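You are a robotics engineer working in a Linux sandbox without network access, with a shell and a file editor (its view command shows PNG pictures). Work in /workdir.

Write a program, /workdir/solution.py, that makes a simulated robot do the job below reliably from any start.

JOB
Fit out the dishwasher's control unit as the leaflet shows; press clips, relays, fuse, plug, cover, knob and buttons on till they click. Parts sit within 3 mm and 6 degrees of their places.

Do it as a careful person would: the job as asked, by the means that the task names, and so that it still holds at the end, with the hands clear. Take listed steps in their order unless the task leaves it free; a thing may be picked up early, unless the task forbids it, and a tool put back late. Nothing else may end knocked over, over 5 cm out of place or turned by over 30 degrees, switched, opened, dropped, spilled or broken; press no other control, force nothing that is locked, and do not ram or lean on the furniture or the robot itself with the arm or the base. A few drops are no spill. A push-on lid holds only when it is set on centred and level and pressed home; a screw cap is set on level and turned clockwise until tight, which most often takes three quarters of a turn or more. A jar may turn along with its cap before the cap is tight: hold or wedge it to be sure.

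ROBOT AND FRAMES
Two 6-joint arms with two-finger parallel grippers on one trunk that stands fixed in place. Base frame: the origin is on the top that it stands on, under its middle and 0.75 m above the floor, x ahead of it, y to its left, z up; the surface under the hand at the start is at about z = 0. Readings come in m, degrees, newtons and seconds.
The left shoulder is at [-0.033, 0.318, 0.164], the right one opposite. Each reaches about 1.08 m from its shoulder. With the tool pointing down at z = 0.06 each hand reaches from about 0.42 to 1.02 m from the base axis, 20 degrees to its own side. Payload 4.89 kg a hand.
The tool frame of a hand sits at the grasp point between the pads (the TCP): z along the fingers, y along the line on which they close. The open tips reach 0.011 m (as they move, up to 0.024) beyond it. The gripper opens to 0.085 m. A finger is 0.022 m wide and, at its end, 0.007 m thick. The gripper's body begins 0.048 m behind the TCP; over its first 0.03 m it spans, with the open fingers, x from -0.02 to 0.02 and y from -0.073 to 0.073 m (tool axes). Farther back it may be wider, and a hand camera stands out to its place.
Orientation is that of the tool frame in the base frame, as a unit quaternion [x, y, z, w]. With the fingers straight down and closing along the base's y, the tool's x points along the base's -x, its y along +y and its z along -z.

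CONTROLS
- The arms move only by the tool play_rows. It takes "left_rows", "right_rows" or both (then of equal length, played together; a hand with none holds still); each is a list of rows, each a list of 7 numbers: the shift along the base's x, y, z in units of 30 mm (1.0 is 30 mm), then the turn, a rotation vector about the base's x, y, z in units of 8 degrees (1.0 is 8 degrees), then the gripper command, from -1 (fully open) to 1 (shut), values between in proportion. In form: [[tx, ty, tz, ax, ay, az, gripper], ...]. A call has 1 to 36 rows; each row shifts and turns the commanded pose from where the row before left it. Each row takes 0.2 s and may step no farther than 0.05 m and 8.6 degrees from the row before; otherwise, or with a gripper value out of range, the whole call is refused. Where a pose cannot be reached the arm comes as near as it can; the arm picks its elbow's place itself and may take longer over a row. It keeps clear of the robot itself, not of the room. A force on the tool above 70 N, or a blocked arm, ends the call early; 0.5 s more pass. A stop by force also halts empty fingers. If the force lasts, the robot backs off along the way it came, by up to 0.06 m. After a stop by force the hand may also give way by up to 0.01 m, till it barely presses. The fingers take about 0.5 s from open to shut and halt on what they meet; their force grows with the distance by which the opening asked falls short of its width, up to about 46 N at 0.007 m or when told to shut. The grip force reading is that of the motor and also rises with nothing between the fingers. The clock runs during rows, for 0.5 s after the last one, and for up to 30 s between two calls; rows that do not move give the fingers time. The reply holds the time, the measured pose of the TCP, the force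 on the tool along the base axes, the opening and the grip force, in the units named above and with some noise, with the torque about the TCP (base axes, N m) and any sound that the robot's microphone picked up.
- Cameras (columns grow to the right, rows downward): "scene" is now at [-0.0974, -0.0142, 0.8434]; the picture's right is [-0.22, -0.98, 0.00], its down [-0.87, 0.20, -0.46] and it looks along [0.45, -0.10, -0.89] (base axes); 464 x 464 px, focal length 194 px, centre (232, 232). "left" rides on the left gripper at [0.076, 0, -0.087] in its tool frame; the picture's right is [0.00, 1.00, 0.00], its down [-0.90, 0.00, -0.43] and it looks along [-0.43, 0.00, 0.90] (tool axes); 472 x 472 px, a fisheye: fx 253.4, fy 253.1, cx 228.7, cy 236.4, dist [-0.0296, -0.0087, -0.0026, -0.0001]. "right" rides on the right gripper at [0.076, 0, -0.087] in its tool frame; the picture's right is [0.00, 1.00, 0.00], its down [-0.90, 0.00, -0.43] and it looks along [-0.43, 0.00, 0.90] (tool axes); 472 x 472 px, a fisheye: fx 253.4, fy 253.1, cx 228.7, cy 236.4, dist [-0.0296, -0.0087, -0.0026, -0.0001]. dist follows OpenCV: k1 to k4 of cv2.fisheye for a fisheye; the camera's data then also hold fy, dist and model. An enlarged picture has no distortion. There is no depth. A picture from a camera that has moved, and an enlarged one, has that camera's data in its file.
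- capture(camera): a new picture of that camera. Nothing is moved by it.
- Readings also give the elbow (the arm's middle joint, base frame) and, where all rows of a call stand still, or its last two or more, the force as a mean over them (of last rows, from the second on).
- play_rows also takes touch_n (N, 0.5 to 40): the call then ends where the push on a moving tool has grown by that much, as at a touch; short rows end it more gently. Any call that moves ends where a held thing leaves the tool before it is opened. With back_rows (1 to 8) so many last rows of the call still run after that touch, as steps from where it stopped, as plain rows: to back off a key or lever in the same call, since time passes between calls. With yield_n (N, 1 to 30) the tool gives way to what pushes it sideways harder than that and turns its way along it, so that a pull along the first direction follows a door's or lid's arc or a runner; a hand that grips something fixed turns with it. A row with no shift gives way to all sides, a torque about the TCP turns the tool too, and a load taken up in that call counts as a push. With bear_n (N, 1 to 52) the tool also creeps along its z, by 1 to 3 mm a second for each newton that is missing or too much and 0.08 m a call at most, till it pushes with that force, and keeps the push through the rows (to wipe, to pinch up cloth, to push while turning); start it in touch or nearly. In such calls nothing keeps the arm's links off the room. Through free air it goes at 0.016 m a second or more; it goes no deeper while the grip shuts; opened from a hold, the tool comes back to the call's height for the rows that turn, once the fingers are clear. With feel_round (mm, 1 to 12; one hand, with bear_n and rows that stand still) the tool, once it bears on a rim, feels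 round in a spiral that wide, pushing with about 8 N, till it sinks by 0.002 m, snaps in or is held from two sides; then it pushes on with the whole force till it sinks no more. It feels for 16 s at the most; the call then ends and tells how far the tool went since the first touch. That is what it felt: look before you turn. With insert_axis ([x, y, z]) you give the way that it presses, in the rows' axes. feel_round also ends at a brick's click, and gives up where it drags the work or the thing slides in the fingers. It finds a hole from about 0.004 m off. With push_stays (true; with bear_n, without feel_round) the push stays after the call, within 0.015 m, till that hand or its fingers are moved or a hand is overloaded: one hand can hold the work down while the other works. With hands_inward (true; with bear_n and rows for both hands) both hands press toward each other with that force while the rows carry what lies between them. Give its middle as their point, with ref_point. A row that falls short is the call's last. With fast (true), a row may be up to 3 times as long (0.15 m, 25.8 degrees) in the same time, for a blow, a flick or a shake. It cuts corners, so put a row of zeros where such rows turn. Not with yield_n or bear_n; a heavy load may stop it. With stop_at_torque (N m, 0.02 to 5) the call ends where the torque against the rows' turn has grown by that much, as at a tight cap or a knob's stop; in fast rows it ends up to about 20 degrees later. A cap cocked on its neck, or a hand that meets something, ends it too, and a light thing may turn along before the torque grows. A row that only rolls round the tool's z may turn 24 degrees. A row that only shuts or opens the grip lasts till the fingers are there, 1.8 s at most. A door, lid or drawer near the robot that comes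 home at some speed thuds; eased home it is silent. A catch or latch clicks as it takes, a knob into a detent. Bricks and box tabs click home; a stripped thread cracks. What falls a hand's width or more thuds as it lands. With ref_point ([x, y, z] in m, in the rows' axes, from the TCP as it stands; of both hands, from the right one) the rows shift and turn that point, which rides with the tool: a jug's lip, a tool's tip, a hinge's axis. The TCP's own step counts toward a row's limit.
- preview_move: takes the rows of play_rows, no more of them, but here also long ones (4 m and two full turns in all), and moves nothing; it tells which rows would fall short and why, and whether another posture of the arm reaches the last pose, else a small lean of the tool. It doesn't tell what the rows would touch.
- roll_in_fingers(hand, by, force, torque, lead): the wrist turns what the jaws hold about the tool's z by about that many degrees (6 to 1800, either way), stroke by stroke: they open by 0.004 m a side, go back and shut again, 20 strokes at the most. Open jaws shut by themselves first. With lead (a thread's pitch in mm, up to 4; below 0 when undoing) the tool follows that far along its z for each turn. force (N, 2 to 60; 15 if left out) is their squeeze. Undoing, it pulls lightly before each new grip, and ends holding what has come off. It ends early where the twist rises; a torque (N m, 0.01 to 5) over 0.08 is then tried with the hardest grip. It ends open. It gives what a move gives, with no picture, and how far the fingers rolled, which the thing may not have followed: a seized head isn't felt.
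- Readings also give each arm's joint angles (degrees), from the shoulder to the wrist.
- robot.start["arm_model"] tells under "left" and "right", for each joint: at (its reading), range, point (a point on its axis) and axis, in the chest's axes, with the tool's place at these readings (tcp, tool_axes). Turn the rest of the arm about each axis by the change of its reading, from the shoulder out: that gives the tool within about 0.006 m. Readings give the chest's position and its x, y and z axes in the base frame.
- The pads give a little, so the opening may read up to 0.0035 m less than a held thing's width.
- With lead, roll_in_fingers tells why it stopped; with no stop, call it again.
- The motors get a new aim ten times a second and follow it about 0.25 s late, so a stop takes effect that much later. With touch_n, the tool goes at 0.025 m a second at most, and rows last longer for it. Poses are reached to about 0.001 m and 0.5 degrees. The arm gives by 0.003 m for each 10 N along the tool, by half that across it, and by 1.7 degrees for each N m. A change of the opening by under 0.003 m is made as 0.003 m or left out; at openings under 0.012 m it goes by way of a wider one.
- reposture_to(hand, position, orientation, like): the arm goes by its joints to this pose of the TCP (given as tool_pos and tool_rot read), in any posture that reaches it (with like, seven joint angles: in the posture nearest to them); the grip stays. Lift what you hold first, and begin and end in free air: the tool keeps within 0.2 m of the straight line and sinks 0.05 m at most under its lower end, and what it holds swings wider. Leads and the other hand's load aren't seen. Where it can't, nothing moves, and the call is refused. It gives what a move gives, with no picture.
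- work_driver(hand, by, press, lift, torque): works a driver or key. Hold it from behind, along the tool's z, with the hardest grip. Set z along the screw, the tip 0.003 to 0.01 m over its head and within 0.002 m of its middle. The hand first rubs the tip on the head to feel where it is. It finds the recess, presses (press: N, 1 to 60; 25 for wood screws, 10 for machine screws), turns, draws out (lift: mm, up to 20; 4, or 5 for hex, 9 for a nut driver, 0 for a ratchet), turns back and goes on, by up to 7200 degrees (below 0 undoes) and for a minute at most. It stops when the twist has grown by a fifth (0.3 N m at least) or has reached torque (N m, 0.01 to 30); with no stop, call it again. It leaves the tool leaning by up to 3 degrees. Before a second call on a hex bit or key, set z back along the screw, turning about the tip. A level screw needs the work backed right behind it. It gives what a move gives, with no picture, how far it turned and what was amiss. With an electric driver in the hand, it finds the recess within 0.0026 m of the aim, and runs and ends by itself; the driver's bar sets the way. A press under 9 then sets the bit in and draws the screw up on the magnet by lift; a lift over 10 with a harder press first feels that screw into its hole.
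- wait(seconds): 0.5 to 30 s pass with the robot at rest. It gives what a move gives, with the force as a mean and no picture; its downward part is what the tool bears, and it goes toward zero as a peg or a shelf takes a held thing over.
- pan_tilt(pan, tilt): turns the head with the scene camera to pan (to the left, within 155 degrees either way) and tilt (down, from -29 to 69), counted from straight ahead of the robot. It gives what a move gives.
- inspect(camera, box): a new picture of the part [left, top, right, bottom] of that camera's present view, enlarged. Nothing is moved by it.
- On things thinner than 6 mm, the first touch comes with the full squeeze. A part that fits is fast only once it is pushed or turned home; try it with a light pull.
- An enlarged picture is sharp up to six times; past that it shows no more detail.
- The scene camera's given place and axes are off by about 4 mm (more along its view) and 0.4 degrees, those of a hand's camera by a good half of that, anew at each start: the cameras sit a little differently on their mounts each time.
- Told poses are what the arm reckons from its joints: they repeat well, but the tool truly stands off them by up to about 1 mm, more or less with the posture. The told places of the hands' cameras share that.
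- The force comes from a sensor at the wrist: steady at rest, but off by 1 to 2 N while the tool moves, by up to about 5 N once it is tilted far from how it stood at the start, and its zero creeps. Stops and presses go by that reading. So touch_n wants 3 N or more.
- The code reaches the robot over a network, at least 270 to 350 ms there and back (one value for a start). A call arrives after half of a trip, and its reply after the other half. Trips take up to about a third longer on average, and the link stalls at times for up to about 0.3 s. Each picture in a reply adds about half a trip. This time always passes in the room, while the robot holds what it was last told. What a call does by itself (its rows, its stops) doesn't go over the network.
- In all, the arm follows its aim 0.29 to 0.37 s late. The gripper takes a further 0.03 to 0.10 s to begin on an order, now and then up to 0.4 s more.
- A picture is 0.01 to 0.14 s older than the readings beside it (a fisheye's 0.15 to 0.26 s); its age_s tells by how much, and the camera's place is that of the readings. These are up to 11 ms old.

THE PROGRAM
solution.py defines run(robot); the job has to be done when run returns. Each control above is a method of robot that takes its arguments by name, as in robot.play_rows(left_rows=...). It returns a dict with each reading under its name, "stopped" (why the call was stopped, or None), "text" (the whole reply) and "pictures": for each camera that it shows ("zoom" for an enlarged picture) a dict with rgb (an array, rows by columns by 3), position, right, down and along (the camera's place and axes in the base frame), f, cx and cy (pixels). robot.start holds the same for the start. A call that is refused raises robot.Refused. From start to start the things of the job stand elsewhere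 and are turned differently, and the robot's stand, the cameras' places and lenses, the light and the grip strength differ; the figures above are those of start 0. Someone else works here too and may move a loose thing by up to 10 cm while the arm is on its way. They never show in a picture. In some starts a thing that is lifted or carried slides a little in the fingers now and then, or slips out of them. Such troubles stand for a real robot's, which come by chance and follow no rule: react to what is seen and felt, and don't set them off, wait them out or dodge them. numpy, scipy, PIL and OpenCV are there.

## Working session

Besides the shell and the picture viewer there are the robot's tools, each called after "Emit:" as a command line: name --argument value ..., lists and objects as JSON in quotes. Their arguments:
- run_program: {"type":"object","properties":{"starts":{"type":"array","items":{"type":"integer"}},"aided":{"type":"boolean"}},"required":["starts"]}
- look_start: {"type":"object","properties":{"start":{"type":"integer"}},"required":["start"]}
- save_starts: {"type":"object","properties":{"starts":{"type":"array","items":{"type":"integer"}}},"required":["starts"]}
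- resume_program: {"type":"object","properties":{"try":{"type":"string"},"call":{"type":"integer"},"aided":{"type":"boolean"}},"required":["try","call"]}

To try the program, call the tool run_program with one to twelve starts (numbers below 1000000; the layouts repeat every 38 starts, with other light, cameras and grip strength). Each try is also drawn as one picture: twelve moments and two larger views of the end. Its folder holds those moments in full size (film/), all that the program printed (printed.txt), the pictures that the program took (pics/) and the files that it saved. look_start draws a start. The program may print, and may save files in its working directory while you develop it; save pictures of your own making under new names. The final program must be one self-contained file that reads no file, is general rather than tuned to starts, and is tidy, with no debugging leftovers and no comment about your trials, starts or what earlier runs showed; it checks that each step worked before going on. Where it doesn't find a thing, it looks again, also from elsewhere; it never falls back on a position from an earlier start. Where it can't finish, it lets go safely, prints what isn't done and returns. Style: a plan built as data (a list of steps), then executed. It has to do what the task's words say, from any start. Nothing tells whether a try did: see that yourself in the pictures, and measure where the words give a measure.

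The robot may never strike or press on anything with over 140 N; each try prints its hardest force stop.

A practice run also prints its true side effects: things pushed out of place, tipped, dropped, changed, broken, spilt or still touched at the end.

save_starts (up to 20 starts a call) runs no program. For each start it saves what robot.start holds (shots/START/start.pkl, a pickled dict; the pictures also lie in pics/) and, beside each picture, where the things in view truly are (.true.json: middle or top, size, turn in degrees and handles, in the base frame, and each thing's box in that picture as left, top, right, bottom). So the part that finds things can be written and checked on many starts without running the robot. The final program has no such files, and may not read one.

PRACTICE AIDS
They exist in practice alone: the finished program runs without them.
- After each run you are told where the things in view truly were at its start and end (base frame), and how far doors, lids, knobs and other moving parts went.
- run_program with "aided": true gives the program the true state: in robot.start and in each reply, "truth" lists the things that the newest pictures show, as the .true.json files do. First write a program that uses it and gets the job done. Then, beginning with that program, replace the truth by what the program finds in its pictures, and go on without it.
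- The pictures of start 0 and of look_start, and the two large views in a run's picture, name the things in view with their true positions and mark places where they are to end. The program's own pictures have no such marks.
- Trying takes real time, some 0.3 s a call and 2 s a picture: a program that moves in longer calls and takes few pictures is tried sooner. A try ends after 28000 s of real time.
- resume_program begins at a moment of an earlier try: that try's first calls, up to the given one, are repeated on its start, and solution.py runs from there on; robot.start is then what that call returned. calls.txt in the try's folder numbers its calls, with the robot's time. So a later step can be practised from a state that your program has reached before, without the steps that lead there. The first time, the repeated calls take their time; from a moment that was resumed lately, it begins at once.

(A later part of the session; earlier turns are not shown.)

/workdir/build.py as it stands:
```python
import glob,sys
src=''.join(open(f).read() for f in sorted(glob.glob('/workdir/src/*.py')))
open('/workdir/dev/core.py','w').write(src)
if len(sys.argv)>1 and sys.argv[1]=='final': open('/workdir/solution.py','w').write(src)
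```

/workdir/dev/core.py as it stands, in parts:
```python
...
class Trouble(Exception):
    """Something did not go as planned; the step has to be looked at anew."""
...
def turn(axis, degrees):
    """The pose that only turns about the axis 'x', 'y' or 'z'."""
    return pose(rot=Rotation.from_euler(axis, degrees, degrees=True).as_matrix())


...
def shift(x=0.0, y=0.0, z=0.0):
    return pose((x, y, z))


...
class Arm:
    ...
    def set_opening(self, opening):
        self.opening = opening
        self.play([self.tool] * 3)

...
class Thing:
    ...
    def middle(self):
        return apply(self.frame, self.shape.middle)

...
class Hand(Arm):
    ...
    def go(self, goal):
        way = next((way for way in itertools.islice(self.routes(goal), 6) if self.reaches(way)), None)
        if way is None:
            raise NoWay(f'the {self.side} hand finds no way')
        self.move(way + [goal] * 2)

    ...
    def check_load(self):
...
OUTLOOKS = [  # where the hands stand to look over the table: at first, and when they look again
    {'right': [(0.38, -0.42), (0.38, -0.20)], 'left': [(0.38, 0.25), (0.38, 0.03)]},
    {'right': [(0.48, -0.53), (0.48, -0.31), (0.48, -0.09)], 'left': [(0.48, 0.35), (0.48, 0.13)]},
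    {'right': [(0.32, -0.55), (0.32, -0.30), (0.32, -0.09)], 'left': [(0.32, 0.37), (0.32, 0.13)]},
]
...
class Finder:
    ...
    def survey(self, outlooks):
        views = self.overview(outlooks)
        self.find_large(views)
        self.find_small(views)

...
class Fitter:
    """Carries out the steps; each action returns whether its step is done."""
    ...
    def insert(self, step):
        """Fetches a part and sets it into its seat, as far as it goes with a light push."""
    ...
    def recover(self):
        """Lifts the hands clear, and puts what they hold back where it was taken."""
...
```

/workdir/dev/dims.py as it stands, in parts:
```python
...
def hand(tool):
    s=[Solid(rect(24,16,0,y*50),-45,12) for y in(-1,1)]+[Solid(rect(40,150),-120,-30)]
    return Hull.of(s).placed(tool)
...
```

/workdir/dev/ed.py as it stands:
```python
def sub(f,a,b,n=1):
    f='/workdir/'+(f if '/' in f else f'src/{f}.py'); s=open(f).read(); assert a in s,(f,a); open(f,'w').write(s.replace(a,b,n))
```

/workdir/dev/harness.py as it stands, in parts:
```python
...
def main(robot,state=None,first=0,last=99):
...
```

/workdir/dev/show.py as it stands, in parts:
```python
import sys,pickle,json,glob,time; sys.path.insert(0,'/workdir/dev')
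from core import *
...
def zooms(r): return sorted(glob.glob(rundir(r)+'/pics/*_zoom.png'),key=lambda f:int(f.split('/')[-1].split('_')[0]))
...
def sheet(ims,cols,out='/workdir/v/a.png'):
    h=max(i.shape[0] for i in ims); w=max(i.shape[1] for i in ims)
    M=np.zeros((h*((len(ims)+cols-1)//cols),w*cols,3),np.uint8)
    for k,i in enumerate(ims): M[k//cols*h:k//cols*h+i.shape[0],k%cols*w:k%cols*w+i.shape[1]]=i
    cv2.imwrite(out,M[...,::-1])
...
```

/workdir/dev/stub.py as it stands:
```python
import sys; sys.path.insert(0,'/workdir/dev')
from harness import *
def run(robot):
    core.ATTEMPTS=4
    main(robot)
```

Emit:
run_program --starts '[52,55,56,57,59,61,62,63,66,67]'

```text
start 52: the program ran to its end; ended at 1179 s after 628 calls; force stops 0; side effects: none; picture: runs/027_start52/film.png
truly, at the start (base frame, m): control housing middle [0.194, -0.088, 0.025], turned -11.0 degrees; circuit card middle [0.235, 0.131, 0.043], turned -180.0 degrees; white clip middle [0.379, -0.329, 0.016], turned -91.0 degrees; white clip middle [0.432, -0.4, 0.007], turned 88.0 degrees; blue relay middle [0.41, 0.215, 0.018], turned 115.0 degrees; blue relay middle [0.443, -0.067, 0.009], turned -51.0 degrees; orange relay middle [0.473, 0.059, 0.011], turned -122.0 degrees; fuse middle [0.459, -0.013, 0.007], turned 120.0 degrees; coding plug middle [0.382, -0.077, 0.023], turned -91.0 degrees; control cover middle [0.262, -0.322, 0.036], turned -91.0 degrees; program knob middle [0.381, -0.159, 0.019], turned -91.0 degrees; green button middle [0.38, -0.229, 0.017], turned -91.0 degrees; red button middle [0.343, -0.03, 0.017], turned 35.0 degrees; control unit leaflet middle [0.61, -0.039, 0.133], turned -88.0 degrees; teal napkin middle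 [0.42, -0.555, 0.019], its own corners [[0.491, -0.563, 0.002], [0.465, -0.637, 0.001], [0.424, -0.586, 0.049], [0.442, -0.472, 0.001]], 26% lying open; control unit parts board middle [0.307, -0.078, 0.009], turned -91.0 degrees
truly, at the end (base frame, m): control housing middle [0.266, -0.067, 0.028], turned -91.0 degrees; circuit card middle [0.265, -0.084, 0.051], turned -91.0 degrees; white clip middle [0.223, -0.01, 0.034], turned -83.0 degrees; white clip middle [0.308, -0.159, 0.034], turned 15.0 degrees; blue relay middle [0.298, -0.065, 0.042], turned 89.0 degrees; blue relay middle [0.298, -0.026, 0.041], turned -91.0 degrees; orange relay middle [0.297, -0.107, 0.043], turned -90.0 degrees; fuse middle [0.258, -0.026, 0.04], turned -91.0 degrees; coding plug middle [0.268, -0.144, 0.04], turned -91.0 degrees; control cover middle [0.266, -0.067, 0.056], turned -91.0 degrees; program knob middle [0.228, -0.053, 0.078], turned -97.0 degrees; green button middle [0.227, -0.101, 0.075], turned -89.0 degrees; red button middle [0.226, -0.135, 0.075], turned 23.0 degrees; teal napkin middle [0.42, -0.555, 0.019], its own corners [[0.491, -0.563, 0.002], [0.465, -0.637, 0.001], [0.424, -0.586, 0.049], [0.442, -0.472, 0.001]], 26% lying open; green shorts middle [0.502, 0.429, 0.031], its own corners (two of the hem, then the upper outer ends) [[0.542, 0.475, 0.001], [0.436, 0.456, 0.001], [0.424, 0.444, 0.034], [0.499, 0.534, 0.002]], the middle of its top edge [0.422, 0.394, 0.057], 22% lying open
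knob: the knob does not find its way into its seat
the control unit is fitted out

start 55: the program ran to its end; ended at 962 s after 529 calls; force stops 0; side effects: none; picture: runs/027_start55/film.png
truly, at the start (base frame, m): control housing middle [0.268, -0.12, 0.028], turned -90.0 degrees; circuit card middle [0.232, 0.086, 0.044], turned -165.0 degrees; white clip middle [0.434, -0.411, 0.007], turned -127.0 degrees; white clip middle [0.369, -0.378, 0.016], turned 157.0 degrees; blue relay middle [0.404, 0.178, 0.018], turned 15.0 degrees; blue relay middle [0.472, 0.056, 0.009], turned -9.0 degrees; orange relay middle [0.419, 0.077, 0.02], turned 177.0 degrees; fuse middle [0.463, -0.223, 0.007], turned -118.0 degrees; coding plug middle [0.385, -0.128, 0.023], turned -90.0 degrees; control cover middle [0.268, -0.375, 0.036], turned -90.0 degrees; program knob middle [0.385, -0.21, 0.019], turned -90.0 degrees; green button middle [0.385, -0.28, 0.017], turned -90.0 degrees; red button middle [0.437, -0.314, 0.009], turned -88.0 degrees; control unit leaflet middle [0.608, -0.203, 0.133], turned -92.0 degrees; teal napkin middle [0.419, -0.606, 0.019], its own corners [[0.491, -0.614, 0.002], [0.465, -0.687, 0.001], [0.424, -0.636, 0.049], [0.442, -0.522, 0.001]], 26% lying open; control unit parts board middle [0.31, -0.13, 0.009], turned -90.0 degrees
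truly, at the end (base frame, m): control housing middle [0.268, -0.121, 0.028], turned -90.0 degrees; circuit card middle [0.268, -0.138, 0.051], turned -90.0 degrees; white clip middle [0.312, -0.212, 0.035], turned -122.0 degrees; white clip middle [0.224, -0.064, 0.034], turned 160.0 degrees; blue relay middle [0.3, -0.079, 0.041], turned -90.0 degrees; blue relay middle [0.3, -0.117, 0.042], turned -90.0 degrees; orange relay middle [0.3, -0.16, 0.043], turned -90.0 degrees; fuse middle [0.26, -0.08, 0.04], turned -90.0 degrees; coding plug middle [0.272, -0.198, 0.039], turned -90.0 degrees; control cover middle [0.268, -0.121, 0.056], turned -90.0 degrees; program knob middle [0.23, -0.108, 0.078], turned -82.0 degrees; green button middle [0.23, -0.156, 0.075], turned -87.0 degrees; red button middle [0.23, -0.19, 0.075], turned 42.0 degrees; teal napkin middle [0.419, -0.606, 0.019], its own corners [[0.491, -0.614, 0.002], [0.465, -0.687, 0.001], [0.424, -0.636, 0.049], [0.442, -0.522, 0.001]], 26% lying open; green shorts middle [0.502, 0.379, 0.031], its own corners (two of the hem, then the upper outer ends) [[0.543, 0.425, 0.001], [0.436, 0.405, 0.001], [0.424, 0.394, 0.034], [0.499, 0.484, 0.002]], the middle of its top edge [0.422, 0.344, 0.057], 22% lying open
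the control unit is fitted out

start 56: the program ran to its end; ended at 1118 s after 613 calls; force stops 0; side effects: none; picture: runs/027_start56/film.png
truly, at the start (base frame, m): control housing middle [0.193, -0.087, 0.025], turned 3.0 degrees; circuit card middle [0.243, 0.132, 0.044], turned 104.0 degrees; white clip middle [0.42, -0.442, 0.016], turned -154.0 degrees; white clip middle [0.381, -0.397, 0.016], turned 56.0 degrees; blue relay middle [0.351, 0.142, 0.018], turned -86.0 degrees; blue relay middle [0.438, 0.04, 0.013], turned -34.0 degrees; orange relay middle [0.45, -0.054, 0.011], turned 43.0 degrees; fuse middle [0.44, -0.168, 0.007], turned 90.0 degrees; coding plug middle [0.385, -0.128, 0.023], turned -90.0 degrees; control cover middle [0.268, -0.375, 0.036], turned -90.0 degrees; program knob middle [0.385, -0.21, 0.019], turned -90.0 degrees; green button middle [0.385, -0.28, 0.017], turned -90.0 degrees; red button middle [0.422, -0.331, 0.017], turned -67.0 degrees; control unit leaflet middle [0.618, -0.015, 0.133], turned -90.0 degrees; teal napkin middle [0.419, -0.606, 0.019], its own corners [[0.491, -0.614, 0.002], [0.465, -0.687, 0.001], [0.424, -0.636, 0.049], [0.442, -0.522, 0.001]], 26% lying open; control unit parts board middle [0.31, -0.13, 0.009], turned -90.0 degrees
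truly, at the end (base frame, m): control housing middle [0.269, -0.119, 0.028], turned -90.0 degrees; circuit card middle [0.269, -0.137, 0.051], turned -90.0 degrees; white clip middle [0.313, -0.211, 0.034], turned -151.0 degrees; white clip middle [0.226, -0.062, 0.034], turned 69.0 degrees; blue relay middle [0.301, -0.079, 0.042], turned -90.0 degrees; blue relay middle [0.301, -0.117, 0.042], turned -89.0 degrees; orange relay middle [0.301, -0.159, 0.043], turned 91.0 degrees; fuse middle [0.261, -0.079, 0.04], turned -90.0 degrees; coding plug middle [0.273, -0.197, 0.039], turned -90.0 degrees; control cover middle [0.269, -0.119, 0.056], turned -90.0 degrees; program knob middle [0.231, -0.107, 0.078], turned -91.0 degrees; green button middle [0.231, -0.155, 0.075], turned -91.0 degrees; red button middle [0.231, -0.189, 0.075], turned -69.0 degrees; teal napkin middle [0.419, -0.606, 0.019], its own corners [[0.491, -0.614, 0.002], [0.465, -0.687, 0.001], [0.424, -0.636, 0.049], [0.442, -0.522, 0.001]], 26% lying open; green shorts middle [0.502, 0.379, 0.031], its own corners (two of the hem, then the upper outer ends) [[0.543, 0.425, 0.001], [0.436, 0.405, 0.001], [0.424, 0.394, 0.034], [0.499, 0.484, 0.002]], the middle of its top edge [0.422, 0.344, 0.057], 22% lying open
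first clip: the fingers did not get hold of the first clip
fuse: the fuse slipped out
cover: the cover slipped out
the control unit is fitted out

start 57: the program ran to its end; ended at 1576 s after 820 calls; force stops 0; side effects: none; picture: runs/027_start57/film.png
truly, at the start (base frame, m): control housing middle [0.2, -0.125, 0.025], turned 160.0 degrees; circuit card middle [0.227, 0.105, 0.044], turned 79.0 degrees; white clip middle [0.435, -0.398, 0.007], turned -4.0 degrees; white clip middle [0.366, -0.425, 0.016], turned -36.0 degrees; blue relay middle [0.393, 0.181, 0.018], turned -114.0 degrees; blue relay middle [0.456, -0.147, 0.009], turned 105.0 degrees; orange relay middle [0.476, -0.008, 0.011], turned 103.0 degrees; fuse middle [0.349, -0.094, 0.016], turned 8.0 degrees; coding plug middle [0.385, -0.128, 0.023], turned -90.0 degrees; control cover middle [0.268, -0.375, 0.036], turned -90.0 degrees; program knob middle [0.385, -0.21, 0.019], turned -90.0 degrees; green button middle [0.385, -0.28, 0.017], turned -90.0 degrees; red button middle [0.472, -0.247, 0.008], turned -8.0 degrees; teal napkin middle [0.42, -0.605, 0.019], its own corners [[0.491, -0.613, 0.002], [0.465, -0.687, 0.001], [0.424, -0.636, 0.049], [0.442, -0.522, 0.001]], 26% lying open; control unit parts board middle [0.31, -0.13, 0.009], turned -90.0 degrees; control unit leaflet middle [0.62, -0.174, 0.133], turned -91.0 degrees
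truly, at the end (base frame, m): control housing middle [0.267, -0.106, 0.028], turned -91.0 degrees; circuit card middle [0.266, -0.124, 0.051], turned -91.0 degrees; white clip middle [0.31, -0.198, 0.034], turned -7.0 degrees; white clip middle [0.224, -0.049, 0.034], turned -40.0 degrees; blue relay middle [0.299, -0.066, 0.041], turned -91.0 degrees; blue relay middle [0.299, -0.104, 0.041], turned -91.0 degrees; orange relay middle [0.298, -0.146, 0.043], turned 89.0 degrees; fuse middle [0.259, -0.066, 0.04], turned -91.0 degrees; coding plug middle [0.27, -0.184, 0.039], turned -91.0 degrees; control cover middle [0.267, -0.106, 0.056], turned -91.0 degrees; program knob middle [0.229, -0.093, 0.078], turned -97.0 degrees; green button middle [0.228, -0.141, 0.075], turned -90.0 degrees; red button middle [0.228, -0.175, 0.075], turned -8.0 degrees; teal napkin middle [0.42, -0.605, 0.019], its own corners [[0.491, -0.613, 0.002], [0.465, -0.687, 0.001], [0.424, -0.636, 0.049], [0.442, -0.522, 0.001]], 26% lying open; green shorts middle [0.502, 0.379, 0.031], its own corners (two of the hem, then the upper outer ends) [[0.542, 0.425, 0.001], [0.436, 0.406, 0.001], [0.424, 0.394, 0.034], [0.499, 0.484, 0.002]], the middle of its top edge [0.422, 0.344, 0.057], 22% lying open
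housing: something is in the way
housing: something is in the way
housing: something is in the way
housing: something is in the way
cover: the cover slipped out
the control unit is fitted out

start 59: the program ran to its end; ended at 918 s after 524 calls; force stops 0; side effects: none; picture: runs/027_start59/film.png
truly, at the start (base frame, m): control housing middle [0.264, -0.123, 0.028], turned -91.0 degrees; circuit card middle [0.187, 0.134, 0.039], turned -139.0 degrees; white clip middle [0.384, -0.394, 0.016], turned 153.0 degrees; white clip middle [0.399, -0.439, 0.016], turned 41.0 degrees; blue relay middle [0.383, 0.116, 0.025], turned -91.0 degrees; blue relay middle [0.463, 0.003, 0.009], turned 131.0 degrees; orange relay middle [0.452, -0.185, 0.011], turned 9.0 degrees; fuse middle [0.468, -0.069, 0.007], turned 173.0 degrees; coding plug middle [0.381, -0.132, 0.023], turned -91.0 degrees; control cover middle [0.262, -0.378, 0.036], turned -91.0 degrees; program knob middle [0.38, -0.214, 0.019], turned -91.0 degrees; green button middle [0.38, -0.284, 0.017], turned -91.0 degrees; red button middle [0.454, -0.316, 0.008], turned -132.0 degrees; teal napkin middle [0.42, -0.605, 0.019], its own corners [[0.491, -0.613, 0.002], [0.465, -0.687, 0.001], [0.424, -0.636, 0.049], [0.442, -0.522, 0.001]], 26% lying open; control unit leaflet middle [0.617, -0.096, 0.133], turned -90.0 degrees; control unit parts board middle [0.306, -0.133, 0.009], turned -91.0 degrees
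truly, at the end (base frame, m): control housing middle [0.264, -0.123, 0.028], turned -90.0 degrees; circuit card middle [0.264, -0.14, 0.051], turned -90.0 degrees; white clip middle [0.22, -0.066, 0.034], turned 159.0 degrees; white clip middle [0.308, -0.214, 0.034], turned 46.0 degrees; blue relay middle [0.296, -0.12, 0.041], turned -91.0 degrees; blue relay middle [0.296, -0.082, 0.041], turned -90.0 degrees; orange relay middle [0.295, -0.162, 0.044], turned -90.0 degrees; fuse middle [0.256, -0.082, 0.04], turned -91.0 degrees; coding plug middle [0.267, -0.2, 0.039], turned -90.0 degrees; control cover middle [0.264, -0.123, 0.056], turned -90.0 degrees; program knob middle [0.226, -0.11, 0.078], turned -93.0 degrees; green button middle [0.225, -0.158, 0.075], turned -90.0 degrees; red button middle [0.225, -0.192, 0.075], turned -131.0 degrees; teal napkin middle [0.42, -0.605, 0.019], its own corners [[0.491, -0.613, 0.002], [0.465, -0.687, 0.001], [0.424, -0.636, 0.049], [0.442, -0.522, 0.001]], 26% lying open; green shorts middle [0.502, 0.379, 0.031], its own corners (two of the hem, then the upper outer ends) [[0.542, 0.425, 0.001], [0.436, 0.406, 0.001], [0.424, 0.394, 0.034], [0.499, 0.484, 0.002]], the middle of its top edge [0.422, 0.344, 0.057], 22% lying open
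orange relay: the orange relay slipped out
the control unit is fitted out

start 61: the program ran to its end; ended at 1160 s after 627 calls; force stops 0; side effects: none; picture: runs/027_start61/film.png
truly, at the start (base frame, m): control housing middle [0.214, -0.167, 0.026], turned -172.0 degrees; circuit card middle [0.237, 0.103, 0.044], turned -116.0 degrees; white clip middle [0.412, -0.438, 0.016], turned -166.0 degrees; white clip middle [0.422, -0.394, 0.016], turned -50.0 degrees; blue relay middle [0.353, 0.095, 0.018], turned 95.0 degrees; blue relay middle [0.352, -0.03, 0.019], turned -81.0 degrees; orange relay middle [0.44, 0.09, 0.016], turned 52.0 degrees; fuse middle [0.424, -0.303, 0.016], turned 39.0 degrees; coding plug middle [0.385, -0.128, 0.023], turned -90.0 degrees; control cover middle [0.268, -0.375, 0.036], turned -90.0 degrees; program knob middle [0.385, -0.21, 0.019], turned -90.0 degrees; green button middle [0.385, -0.28, 0.017], turned -90.0 degrees; red button middle [0.488, -0.217, 0.008], turned -77.0 degrees; control unit leaflet middle [0.623, -0.124, 0.133], turned -91.0 degrees; teal napkin middle [0.419, -0.606, 0.019], its own corners [[0.491, -0.614, 0.002], [0.465, -0.687, 0.001], [0.424, -0.636, 0.049], [0.442, -0.522, 0.001]], 26% lying open; control unit parts board middle [0.31, -0.13, 0.009], turned -90.0 degrees
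truly, at the end (base frame, m): control housing middle [0.27, -0.131, 0.028], turned -90.0 degrees; circuit card middle [0.269, -0.148, 0.051], turned -90.0 degrees; white clip middle [0.226, -0.073, 0.034], turned -163.0 degrees; white clip middle [0.313, -0.222, 0.034], turned -46.0 degrees; blue relay middle [0.302, -0.09, 0.041], turned 89.0 degrees; blue relay middle [0.301, -0.128, 0.041], turned -91.0 degrees; orange relay middle [0.301, -0.17, 0.043], turned -91.0 degrees; fuse middle [0.262, -0.09, 0.04], turned -91.0 degrees; coding plug middle [0.273, -0.208, 0.04], turned -91.0 degrees; control cover middle [0.27, -0.131, 0.056], turned -91.0 degrees; program knob middle [0.231, -0.118, 0.078], turned -87.0 degrees; green button middle [0.231, -0.166, 0.075], turned -88.0 degrees; red button middle [0.231, -0.2, 0.075], turned -77.0 degrees; teal napkin middle [0.419, -0.606, 0.019], its own corners [[0.491, -0.614, 0.002], [0.465, -0.687, 0.001], [0.424, -0.636, 0.049], [0.442, -0.522, 0.001]], 26% lying open; green shorts middle [0.502, 0.379, 0.031], its own corners (two of the hem, then the upper outer ends) [[0.543, 0.425, 0.001], [0.436, 0.405, 0.001], [0.424, 0.394, 0.034], [0.499, 0.484, 0.002]], the middle of its top edge [0.422, 0.344, 0.057], 22% lying open
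second blue relay: the second blue relay is not where it was
the control unit is fitted out

start 62: the program ran to its end; ended at 973 s after 536 calls; force stops 0; side effects: none; picture: runs/027_start62/film.png
truly, at the start (base frame, m): control housing middle [0.201, -0.071, 0.025], turned 169.0 degrees; circuit card middle [0.271, 0.13, 0.044], turned -115.0 degrees; white clip middle [0.41, -0.448, 0.016], turned -74.0 degrees; white clip middle [0.371, -0.446, 0.016], turned 166.0 degrees; blue relay middle [0.4, 0.185, 0.018], turned 143.0 degrees; blue relay middle [0.456, 0.063, 0.009], turned 2.0 degrees; orange relay middle [0.445, 0.007, 0.014], turned -132.0 degrees; fuse middle [0.47, -0.171, 0.007], turned 78.0 degrees; coding plug middle [0.385, -0.128, 0.023], turned -90.0 degrees; control cover middle [0.268, -0.375, 0.036], turned -90.0 degrees; program knob middle [0.385, -0.21, 0.019], turned -90.0 degrees; green button middle [0.385, -0.28, 0.017], turned -90.0 degrees; red button middle [0.457, -0.065, 0.008], turned 66.0 degrees; teal napkin middle [0.42, -0.605, 0.019], its own corners [[0.491, -0.613, 0.002], [0.465, -0.687, 0.001], [0.424, -0.636, 0.049], [0.442, -0.522, 0.001]], 26% lying open; control unit leaflet middle [0.612, -0.187, 0.133], turned -92.0 degrees; control unit parts board middle [0.31, -0.13, 0.009], turned -90.0 degrees
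truly, at the end (base frame, m): control housing middle [0.269, -0.119, 0.028], turned -90.0 degrees; circuit card middle [0.268, -0.136, 0.051], turned -90.0 degrees; white clip middle [0.312, -0.21, 0.034], turned -72.0 degrees; white clip middle [0.225, -0.061, 0.034], turned 165.0 degrees; blue relay middle [0.301, -0.079, 0.042], turned 89.0 degrees; blue relay middle [0.3, -0.117, 0.042], turned -90.0 degrees; orange relay middle [0.3, -0.158, 0.043], turned -91.0 degrees; fuse middle [0.261, -0.078, 0.041], turned -91.0 degrees; coding plug middle [0.272, -0.196, 0.039], turned -91.0 degrees; control cover middle [0.269, -0.119, 0.056], turned -91.0 degrees; program knob middle [0.23, -0.106, 0.078], turned -94.0 degrees; green button middle [0.23, -0.154, 0.075], turned -91.0 degrees; red button middle [0.23, -0.188, 0.075], turned 65.0 degrees; teal napkin middle [0.42, -0.605, 0.019], its own corners [[0.491, -0.613, 0.002], [0.465, -0.687, 0.001], [0.424, -0.636, 0.049], [0.442, -0.522, 0.001]], 26% lying open; green shorts middle [0.502, 0.378, 0.031], its own corners (two of the hem, then the upper outer ends) [[0.542, 0.425, 0.001], [0.436, 0.406, 0.001], [0.424, 0.394, 0.034], [0.499, 0.484, 0.002]], the middle of its top edge [0.422, 0.344, 0.057], 22% lying open
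the control unit is fitted out

start 63: the program ran to its end; ended at 1018 s after 549 calls; force stops 0; side effects: none; picture: runs/027_start63/film.png
truly, at the start (base frame, m): control housing middle [0.241, -0.122, 0.028], turned 73.0 degrees; circuit card middle [0.167, 0.112, 0.036], turned 81.0 degrees; white clip middle [0.357, -0.392, 0.016], turned -118.0 degrees; white clip middle [0.401, -0.421, 0.016], turned -66.0 degrees; blue relay middle [0.334, 0.115, 0.018], turned -176.0 degrees; blue relay middle [0.455, -0.082, 0.009], turned 106.0 degrees; orange relay middle [0.44, 0.018, 0.015], turned -134.0 degrees; fuse middle [0.451, -0.035, 0.007], turned -7.0 degrees; coding plug middle [0.385, -0.128, 0.023], turned -90.0 degrees; control cover middle [0.268, -0.375, 0.036], turned -90.0 degrees; program knob middle [0.385, -0.21, 0.019], turned -90.0 degrees; green button middle [0.385, -0.28, 0.017], turned -90.0 degrees; red button middle [0.457, -0.214, 0.008], turned -53.0 degrees; control unit leaflet middle [0.612, -0.106, 0.133], turned -93.0 degrees; teal napkin middle [0.419, -0.606, 0.019], its own corners [[0.491, -0.614, 0.002], [0.465, -0.687, 0.001], [0.424, -0.636, 0.049], [0.442, -0.522, 0.001]], 26% lying open; control unit parts board middle [0.31, -0.13, 0.009], turned -90.0 degrees
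truly, at the end (base frame, m): control housing middle [0.267, -0.119, 0.028], turned -90.0 degrees; circuit card middle [0.266, -0.136, 0.051], turned -90.0 degrees; white clip middle [0.223, -0.062, 0.034], turned -115.0 degrees; white clip middle [0.311, -0.211, 0.034], turned -62.0 degrees; blue relay middle [0.298, -0.117, 0.041], turned 90.0 degrees; blue relay middle [0.299, -0.078, 0.041], turned -90.0 degrees; orange relay middle [0.298, -0.159, 0.043], turned -90.0 degrees; fuse middle [0.259, -0.078, 0.04], turned 90.0 degrees; coding plug middle [0.27, -0.196, 0.039], turned -90.0 degrees; control cover middle [0.267, -0.119, 0.056], turned -90.0 degrees; program knob middle [0.228, -0.106, 0.078], turned -90.0 degrees; green button middle [0.228, -0.154, 0.075], turned -89.0 degrees; red button middle [0.228, -0.188, 0.075], turned -52.0 degrees; teal napkin middle [0.419, -0.606, 0.019], its own corners [[0.491, -0.614, 0.002], [0.465, -0.687, 0.001], [0.424, -0.636, 0.049], [0.442, -0.522, 0.001]], 26% lying open; green shorts middle [0.502, 0.379, 0.031], its own corners (two of the hem, then the upper outer ends) [[0.543, 0.425, 0.001], [0.436, 0.405, 0.001], [0.424, 0.394, 0.034], [0.499, 0.484, 0.002]], the middle of its top edge [0.422, 0.344, 0.057], 22% lying open
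the control unit is fitted out

start 66: the program ran to its end; ended at 1043 s after 576 calls; force stops 0; side effects: none; picture: runs/027_start66/film.png
truly, at the start (base frame, m): control housing middle [0.213, -0.11, 0.026], turned -88.0 degrees; circuit card middle [0.22, 0.141, 0.044], turned 58.0 degrees; white clip middle [0.402, -0.446, 0.016], turned 130.0 degrees; white clip middle [0.435, -0.353, 0.007], turned 149.0 degrees; blue relay middle [0.366, 0.183, 0.018], turned 109.0 degrees; blue relay middle [0.468, -0.213, 0.009], turned -73.0 degrees; orange relay middle [0.461, -0.119, 0.011], turned -148.0 degrees; fuse middle [0.439, -0.28, 0.011], turned -166.0 degrees; coding plug middle [0.385, -0.128, 0.023], turned -90.0 degrees; control cover middle [0.268, -0.375, 0.036], turned -90.0 degrees; program knob middle [0.385, -0.21, 0.019], turned -90.0 degrees; green button middle [0.385, -0.28, 0.017], turned -90.0 degrees; red button middle [0.47, -0.038, 0.008], turned 63.0 degrees; teal napkin middle [0.419, -0.606, 0.019], its own corners [[0.491, -0.614, 0.002], [0.465, -0.687, 0.001], [0.424, -0.636, 0.049], [0.442, -0.522, 0.001]], 26% lying open; control unit leaflet middle [0.614, -0.136, 0.133], turned -90.0 degrees; control unit parts board middle [0.31, -0.13, 0.009], turned -90.0 degrees
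truly, at the end (base frame, m): control housing middle [0.269, -0.12, 0.028], turned -90.0 degrees; circuit card middle [0.269, -0.137, 0.051], turned -90.0 degrees; white clip middle [0.313, -0.211, 0.034], turned 135.0 degrees; white clip middle [0.226, -0.063, 0.034], turned 158.0 degrees; blue relay middle [0.301, -0.079, 0.042], turned 89.0 degrees; blue relay middle [0.301, -0.118, 0.042], turned -90.0 degrees; orange relay middle [0.301, -0.16, 0.043], turned -90.0 degrees; fuse middle [0.261, -0.079, 0.04], turned -90.0 degrees; coding plug middle [0.272, -0.197, 0.039], turned -91.0 degrees; control cover middle [0.269, -0.12, 0.056], turned -90.0 degrees; program knob middle [0.231, -0.107, 0.078], turned -88.0 degrees; green button middle [0.231, -0.155, 0.075], turned -89.0 degrees; red button middle [0.23, -0.189, 0.075], turned 62.0 degrees; teal napkin middle [0.419, -0.606, 0.019], its own corners [[0.491, -0.614, 0.002], [0.465, -0.687, 0.001], [0.424, -0.636, 0.049], [0.442, -0.522, 0.001]], 26% lying open; green shorts middle [0.502, 0.379, 0.031], its own corners (two of the hem, then the upper outer ends) [[0.543, 0.425, 0.001], [0.436, 0.405, 0.001], [0.424, 0.394, 0.034], [0.499, 0.484, 0.002]], the middle of its top edge [0.422, 0.344, 0.057], 22% lying open
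knob: the fingers met something on their way to the knob
the control unit is fitted out

start 67: the program ran to its end; ended at 882 s after 516 calls; force stops 0; side effects: none; picture: runs/027_start67/film.png
truly, at the start (base frame, m): control housing middle [0.183, -0.101, 0.026], turned 72.0 degrees; circuit card middle [0.222, 0.13, 0.043], turned -13.0 degrees; white clip middle [0.409, -0.406, 0.016], turned -67.0 degrees; white clip middle [0.421, -0.438, 0.016], turned -88.0 degrees; blue relay middle [0.385, 0.12, 0.025], turned -90.0 degrees; blue relay middle [0.331, -0.006, 0.018], turned -7.0 degrees; orange relay middle [0.465, -0.154, 0.011], turned 152.0 degrees; fuse middle [0.452, 0.033, 0.007], turned 118.0 degrees; coding plug middle [0.385, -0.128, 0.023], turned -90.0 degrees; control cover middle [0.268, -0.375, 0.036], turned -90.0 degrees; program knob middle [0.385, -0.21, 0.019], turned -90.0 degrees; green button middle [0.385, -0.28, 0.017], turned -90.0 degrees; red button middle [0.419, -0.084, 0.017], turned 117.0 degrees; teal napkin middle [0.419, -0.606, 0.019], its own corners [[0.491, -0.614, 0.002], [0.465, -0.687, 0.001], [0.424, -0.636, 0.049], [0.442, -0.522, 0.001]], 26% lying open; control unit leaflet middle [0.613, -0.051, 0.133], turned -89.0 degrees; control unit parts board middle [0.31, -0.13, 0.009], turned -90.0 degrees
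truly, at the end (base frame, m): control housing middle [0.269, -0.12, 0.028], turned -90.0 degrees; circuit card middle [0.269, -0.136, 0.051], turned -90.0 degrees; white clip middle [0.225, -0.063, 0.034], turned -61.0 degrees; white clip middle [0.313, -0.21, 0.034], turned -108.0 degrees; blue relay middle [0.301, -0.116, 0.042], turned -90.0 degrees; blue relay middle [0.301, -0.078, 0.041], turned -91.0 degrees; orange relay middle [0.301, -0.158, 0.043], turned -90.0 degrees; fuse middle [0.261, -0.078, 0.04], turned 90.0 degrees; coding plug middle [0.273, -0.196, 0.04], turned -90.0 degrees; control cover middle [0.269, -0.12, 0.056], turned -90.0 degrees; program knob middle [0.231, -0.106, 0.078], turned -89.0 degrees; green button middle [0.231, -0.154, 0.075], turned -89.0 degrees; red button middle [0.231, -0.188, 0.075], turned 114.0 degrees; teal napkin middle [0.419, -0.606, 0.019], its own corners [[0.491, -0.614, 0.002], [0.465, -0.687, 0.001], [0.424, -0.636, 0.049], [0.442, -0.522, 0.001]], 26% lying open; green shorts middle [0.502, 0.379, 0.031], its own corners (two of the hem, then the upper outer ends) [[0.543, 0.425, 0.001], [0.436, 0.405, 0.001], [0.424, 0.394, 0.034], [0.499, 0.484, 0.002]], the middle of its top edge [0.422, 0.344, 0.057], 22% lying open
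the control unit is fitted out
```

```bash
cd /workdir && ls runs | tail -10 && cmp solution.py runs/027_start52/solution.py && cp solution.py dev/final_027.py; ls runs/027_start57 runs/027_start57/film; cat runs/027_start57/printed.txt; head -c 600 runs/027_start57/calls.txt
```

```text
027_start52
027_start55
027_start56
027_start57
027_start59
027_start61
027_start62
027_start63
027_start66
027_start67
runs/027_start57:
calls.txt
film
film.png
pics
printed.txt
solution.py

runs/027_start57/film:
00_0s.png
01_48s.png
02_99s.png
03_162s.png
04_242s.png
05_351s.png
06_557s.png
07_775s.png
08_960s.png
09_1123s.png
10_1390s.png
11_1576s.png
housing: something is in the way
housing: something is in the way
housing: something is in the way
housing: something is in the way
cover: the cover slipped out
the control unit is fitted out
1 0.6 s preview_move
2 5.9 s play_rows
3 6.3 s preview_move
4 9.5 s play_rows
5 9.8 s inspect
6 10.3 s inspect
7 10.9 s preview_move
8 13.8 s play_rows
9 14.2 s inspect
10 14.7 s inspect
11 15.2 s preview_move
12 19.4 s play_rows
13 19.8 s preview_move
14 23.5 s play_rows
15 23.8 s inspect
16 24.4 s inspect
17 24.9 s preview_move
18 27.8 s play_rows
19 28.2 s inspect
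20 28.7 s inspect
21 41.0 s preview_move
22 43.9 s play_rows
23 44.2 s inspect
24 44.8 s preview_move
25 48.3 s play_rows
26 48.7 s inspect
27 49.2 s preview_move
28 52.2 s play_rows
29 52.5 s inspect
30 53.1 s preview_move
31 56.
```

View /workdir/runs/027_start57/film.png

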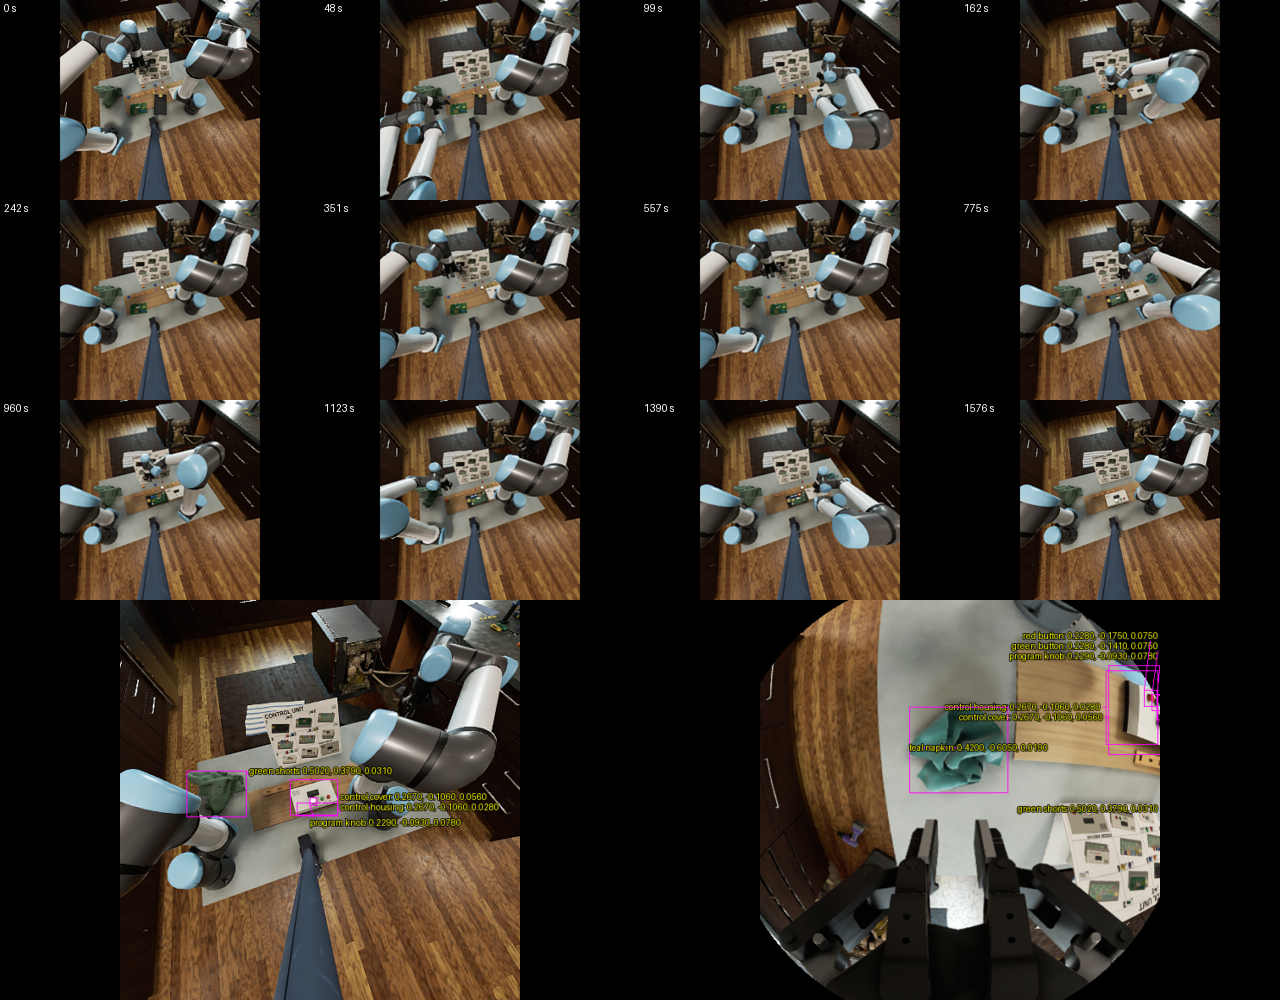

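```bash
cd /workdir && sed -n '55,135p' runs/027_start57/calls.txt | grep -v preview | awk '{printf "%s:%s:%s  ", $1,$2,substr($4,1,4)} END{print ""}'; python - <<'E'
import sys; sys.path.insert(0,'/workdir/dev')
from show import *
z=zooms('/workdir/runs/027_start57')
sel=[f for f in z if 62<=int(f.split('/')[-1].split('_')[0])<=150]
print([f.split('/')[-1][:3] for f in sel])
ims=[]
for f in sel[:24]:
    im=np.array(Image.open(f).convert('RGB').resize((300,300))); cv2.putText(im,f.split('/')[-1][:3],(4,18),0,.6,(255,255,0),2); ims.append(im)
sheet(ims,6)
E
```

```text
57:93.5:play  58:93.9:insp  60:98.6:play  61:98.9:insp  63:105.3:play  64:105.6:insp  66:129.5:play  67:129.9:insp  69:133.3:play  70:133.7:insp  72:138.1:play  73:138.5:insp  75:141.7:play  76:142.0:insp  78:146.6:play  79:146.9:insp  81:150.0:play  82:150.3:insp  87:161.6:play  88:162.0:insp  89:165.7:play  90:167.5:play  91:169.4:play  93:178.2:play  94:182.7:play  95:183.2:insp  96:187.4:play  97:189.2:play  98:191.2:play  102:200.7:play  103:204.2:play  104:204.6:insp  105:208.4:play  106:210.2:play  107:212.1:play  109:220.9:play  110:222.7:play  111:223.0:insp  112:226.9:play  114:232.1:play  115:232.4:insp  116:232.9:insp  118:236.4:play  119:236.8:insp  120:237.3:insp  122:242.0:play  124:246.1:play  125:246.4:insp  126:247.0:insp  128:250.5:play  129:250.8:insp  130:251.4:insp  132:270.7:play  134:277.7:play  135:280.9:play  
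['070', '074', '079', '083', '087', '090', '094', '097', '101', '108', '116', '127', '135', '140', '141', '144', '145']
```

View /workdir/v/a.png

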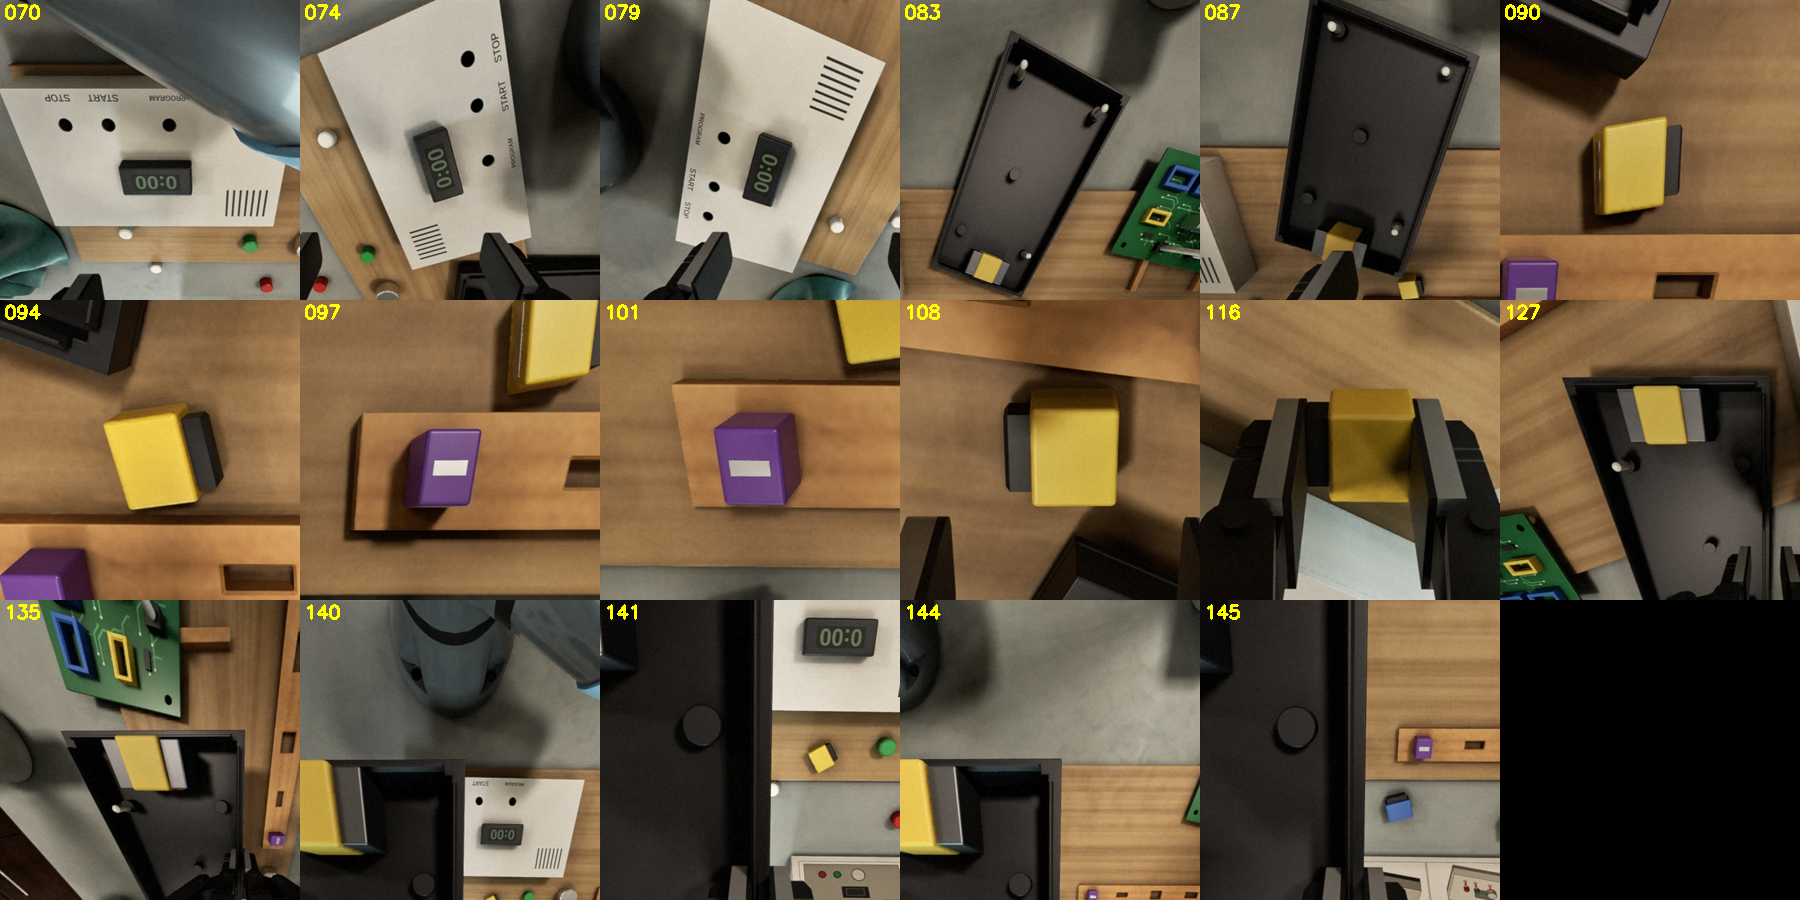

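```bash
cd /workdir && cat > /tmp/e.py <<'E'
import sys; sys.path.insert(0,'/workdir/dev')
from ed import sub
sub('k_job','''            self.finder.survey(OUTLOOKS[0])
            raise Trouble('something is in the way')
''','''            self.recover()
            self.finder.survey(OUTLOOKS[0])
            raise Trouble('something is in the way')
''')
E
python /tmp/e.py && python build.py && cat >> dev/harness.py <<'E'

def start_no(): return int(os.getcwd().rsplit('start',1)[1])
def inject_drops(names,seed,spread=0.035):
    """practice only: lets the named parts fall once over the unit"""
    rng=np.random.default_rng(seed); todo=set(names); bo=Fitter.bring_over
    def bring_over(F,hand,target):
        bo(F,hand,target); t=hand.load
        if t.name in todo and np.linalg.norm(target[:2,3]-F.scene['housing'].middle[:2])<0.12 and target[2,3]>0.02:
            todo.discard(t.name); d=rng.uniform(-1,1,2)*spread
            hand.go(shift(*d,0.012)@hand.tool); core.print('INJECT drop',t.name,(d*1e3).round())
            hand.set_opening(hand.width+0.012); hand.set_opening(0.0); hand.check_load()
    Fitter.bring_over=bring_over
def turned_targets(angles):
    tg=Fitter.targets
    Fitter.targets=lambda F,st:[(f@turn('z',angles.get(st.part,0)),c) for f,c in tg(F,st)]
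E
cat > solution.py <<'E'
import sys; sys.path.insert(0,'/workdir/dev')
from harness import *
DROPS={68:['first clip','first blue relay','fuse','knob'],69:['second clip','second blue relay','plug','green button'],71:['card','orange relay','red button'],
       72:['first blue relay','orange relay','cover'],74:['card','fuse','plug','cover'],75:['second clip','second blue relay','knob','red button'],77:['first clip','orange relay','plug','green button']}
def run(robot):
    k=start_no(); core.ATTEMPTS=5
    if k in DROPS: inject_drops(DROPS[k],k)
    if k==76: turned_targets({'knob':97,'plug':180,'green button':45})
    main(robot,last=2 if k==57 else 99)
E
```

```text
(no output)
```

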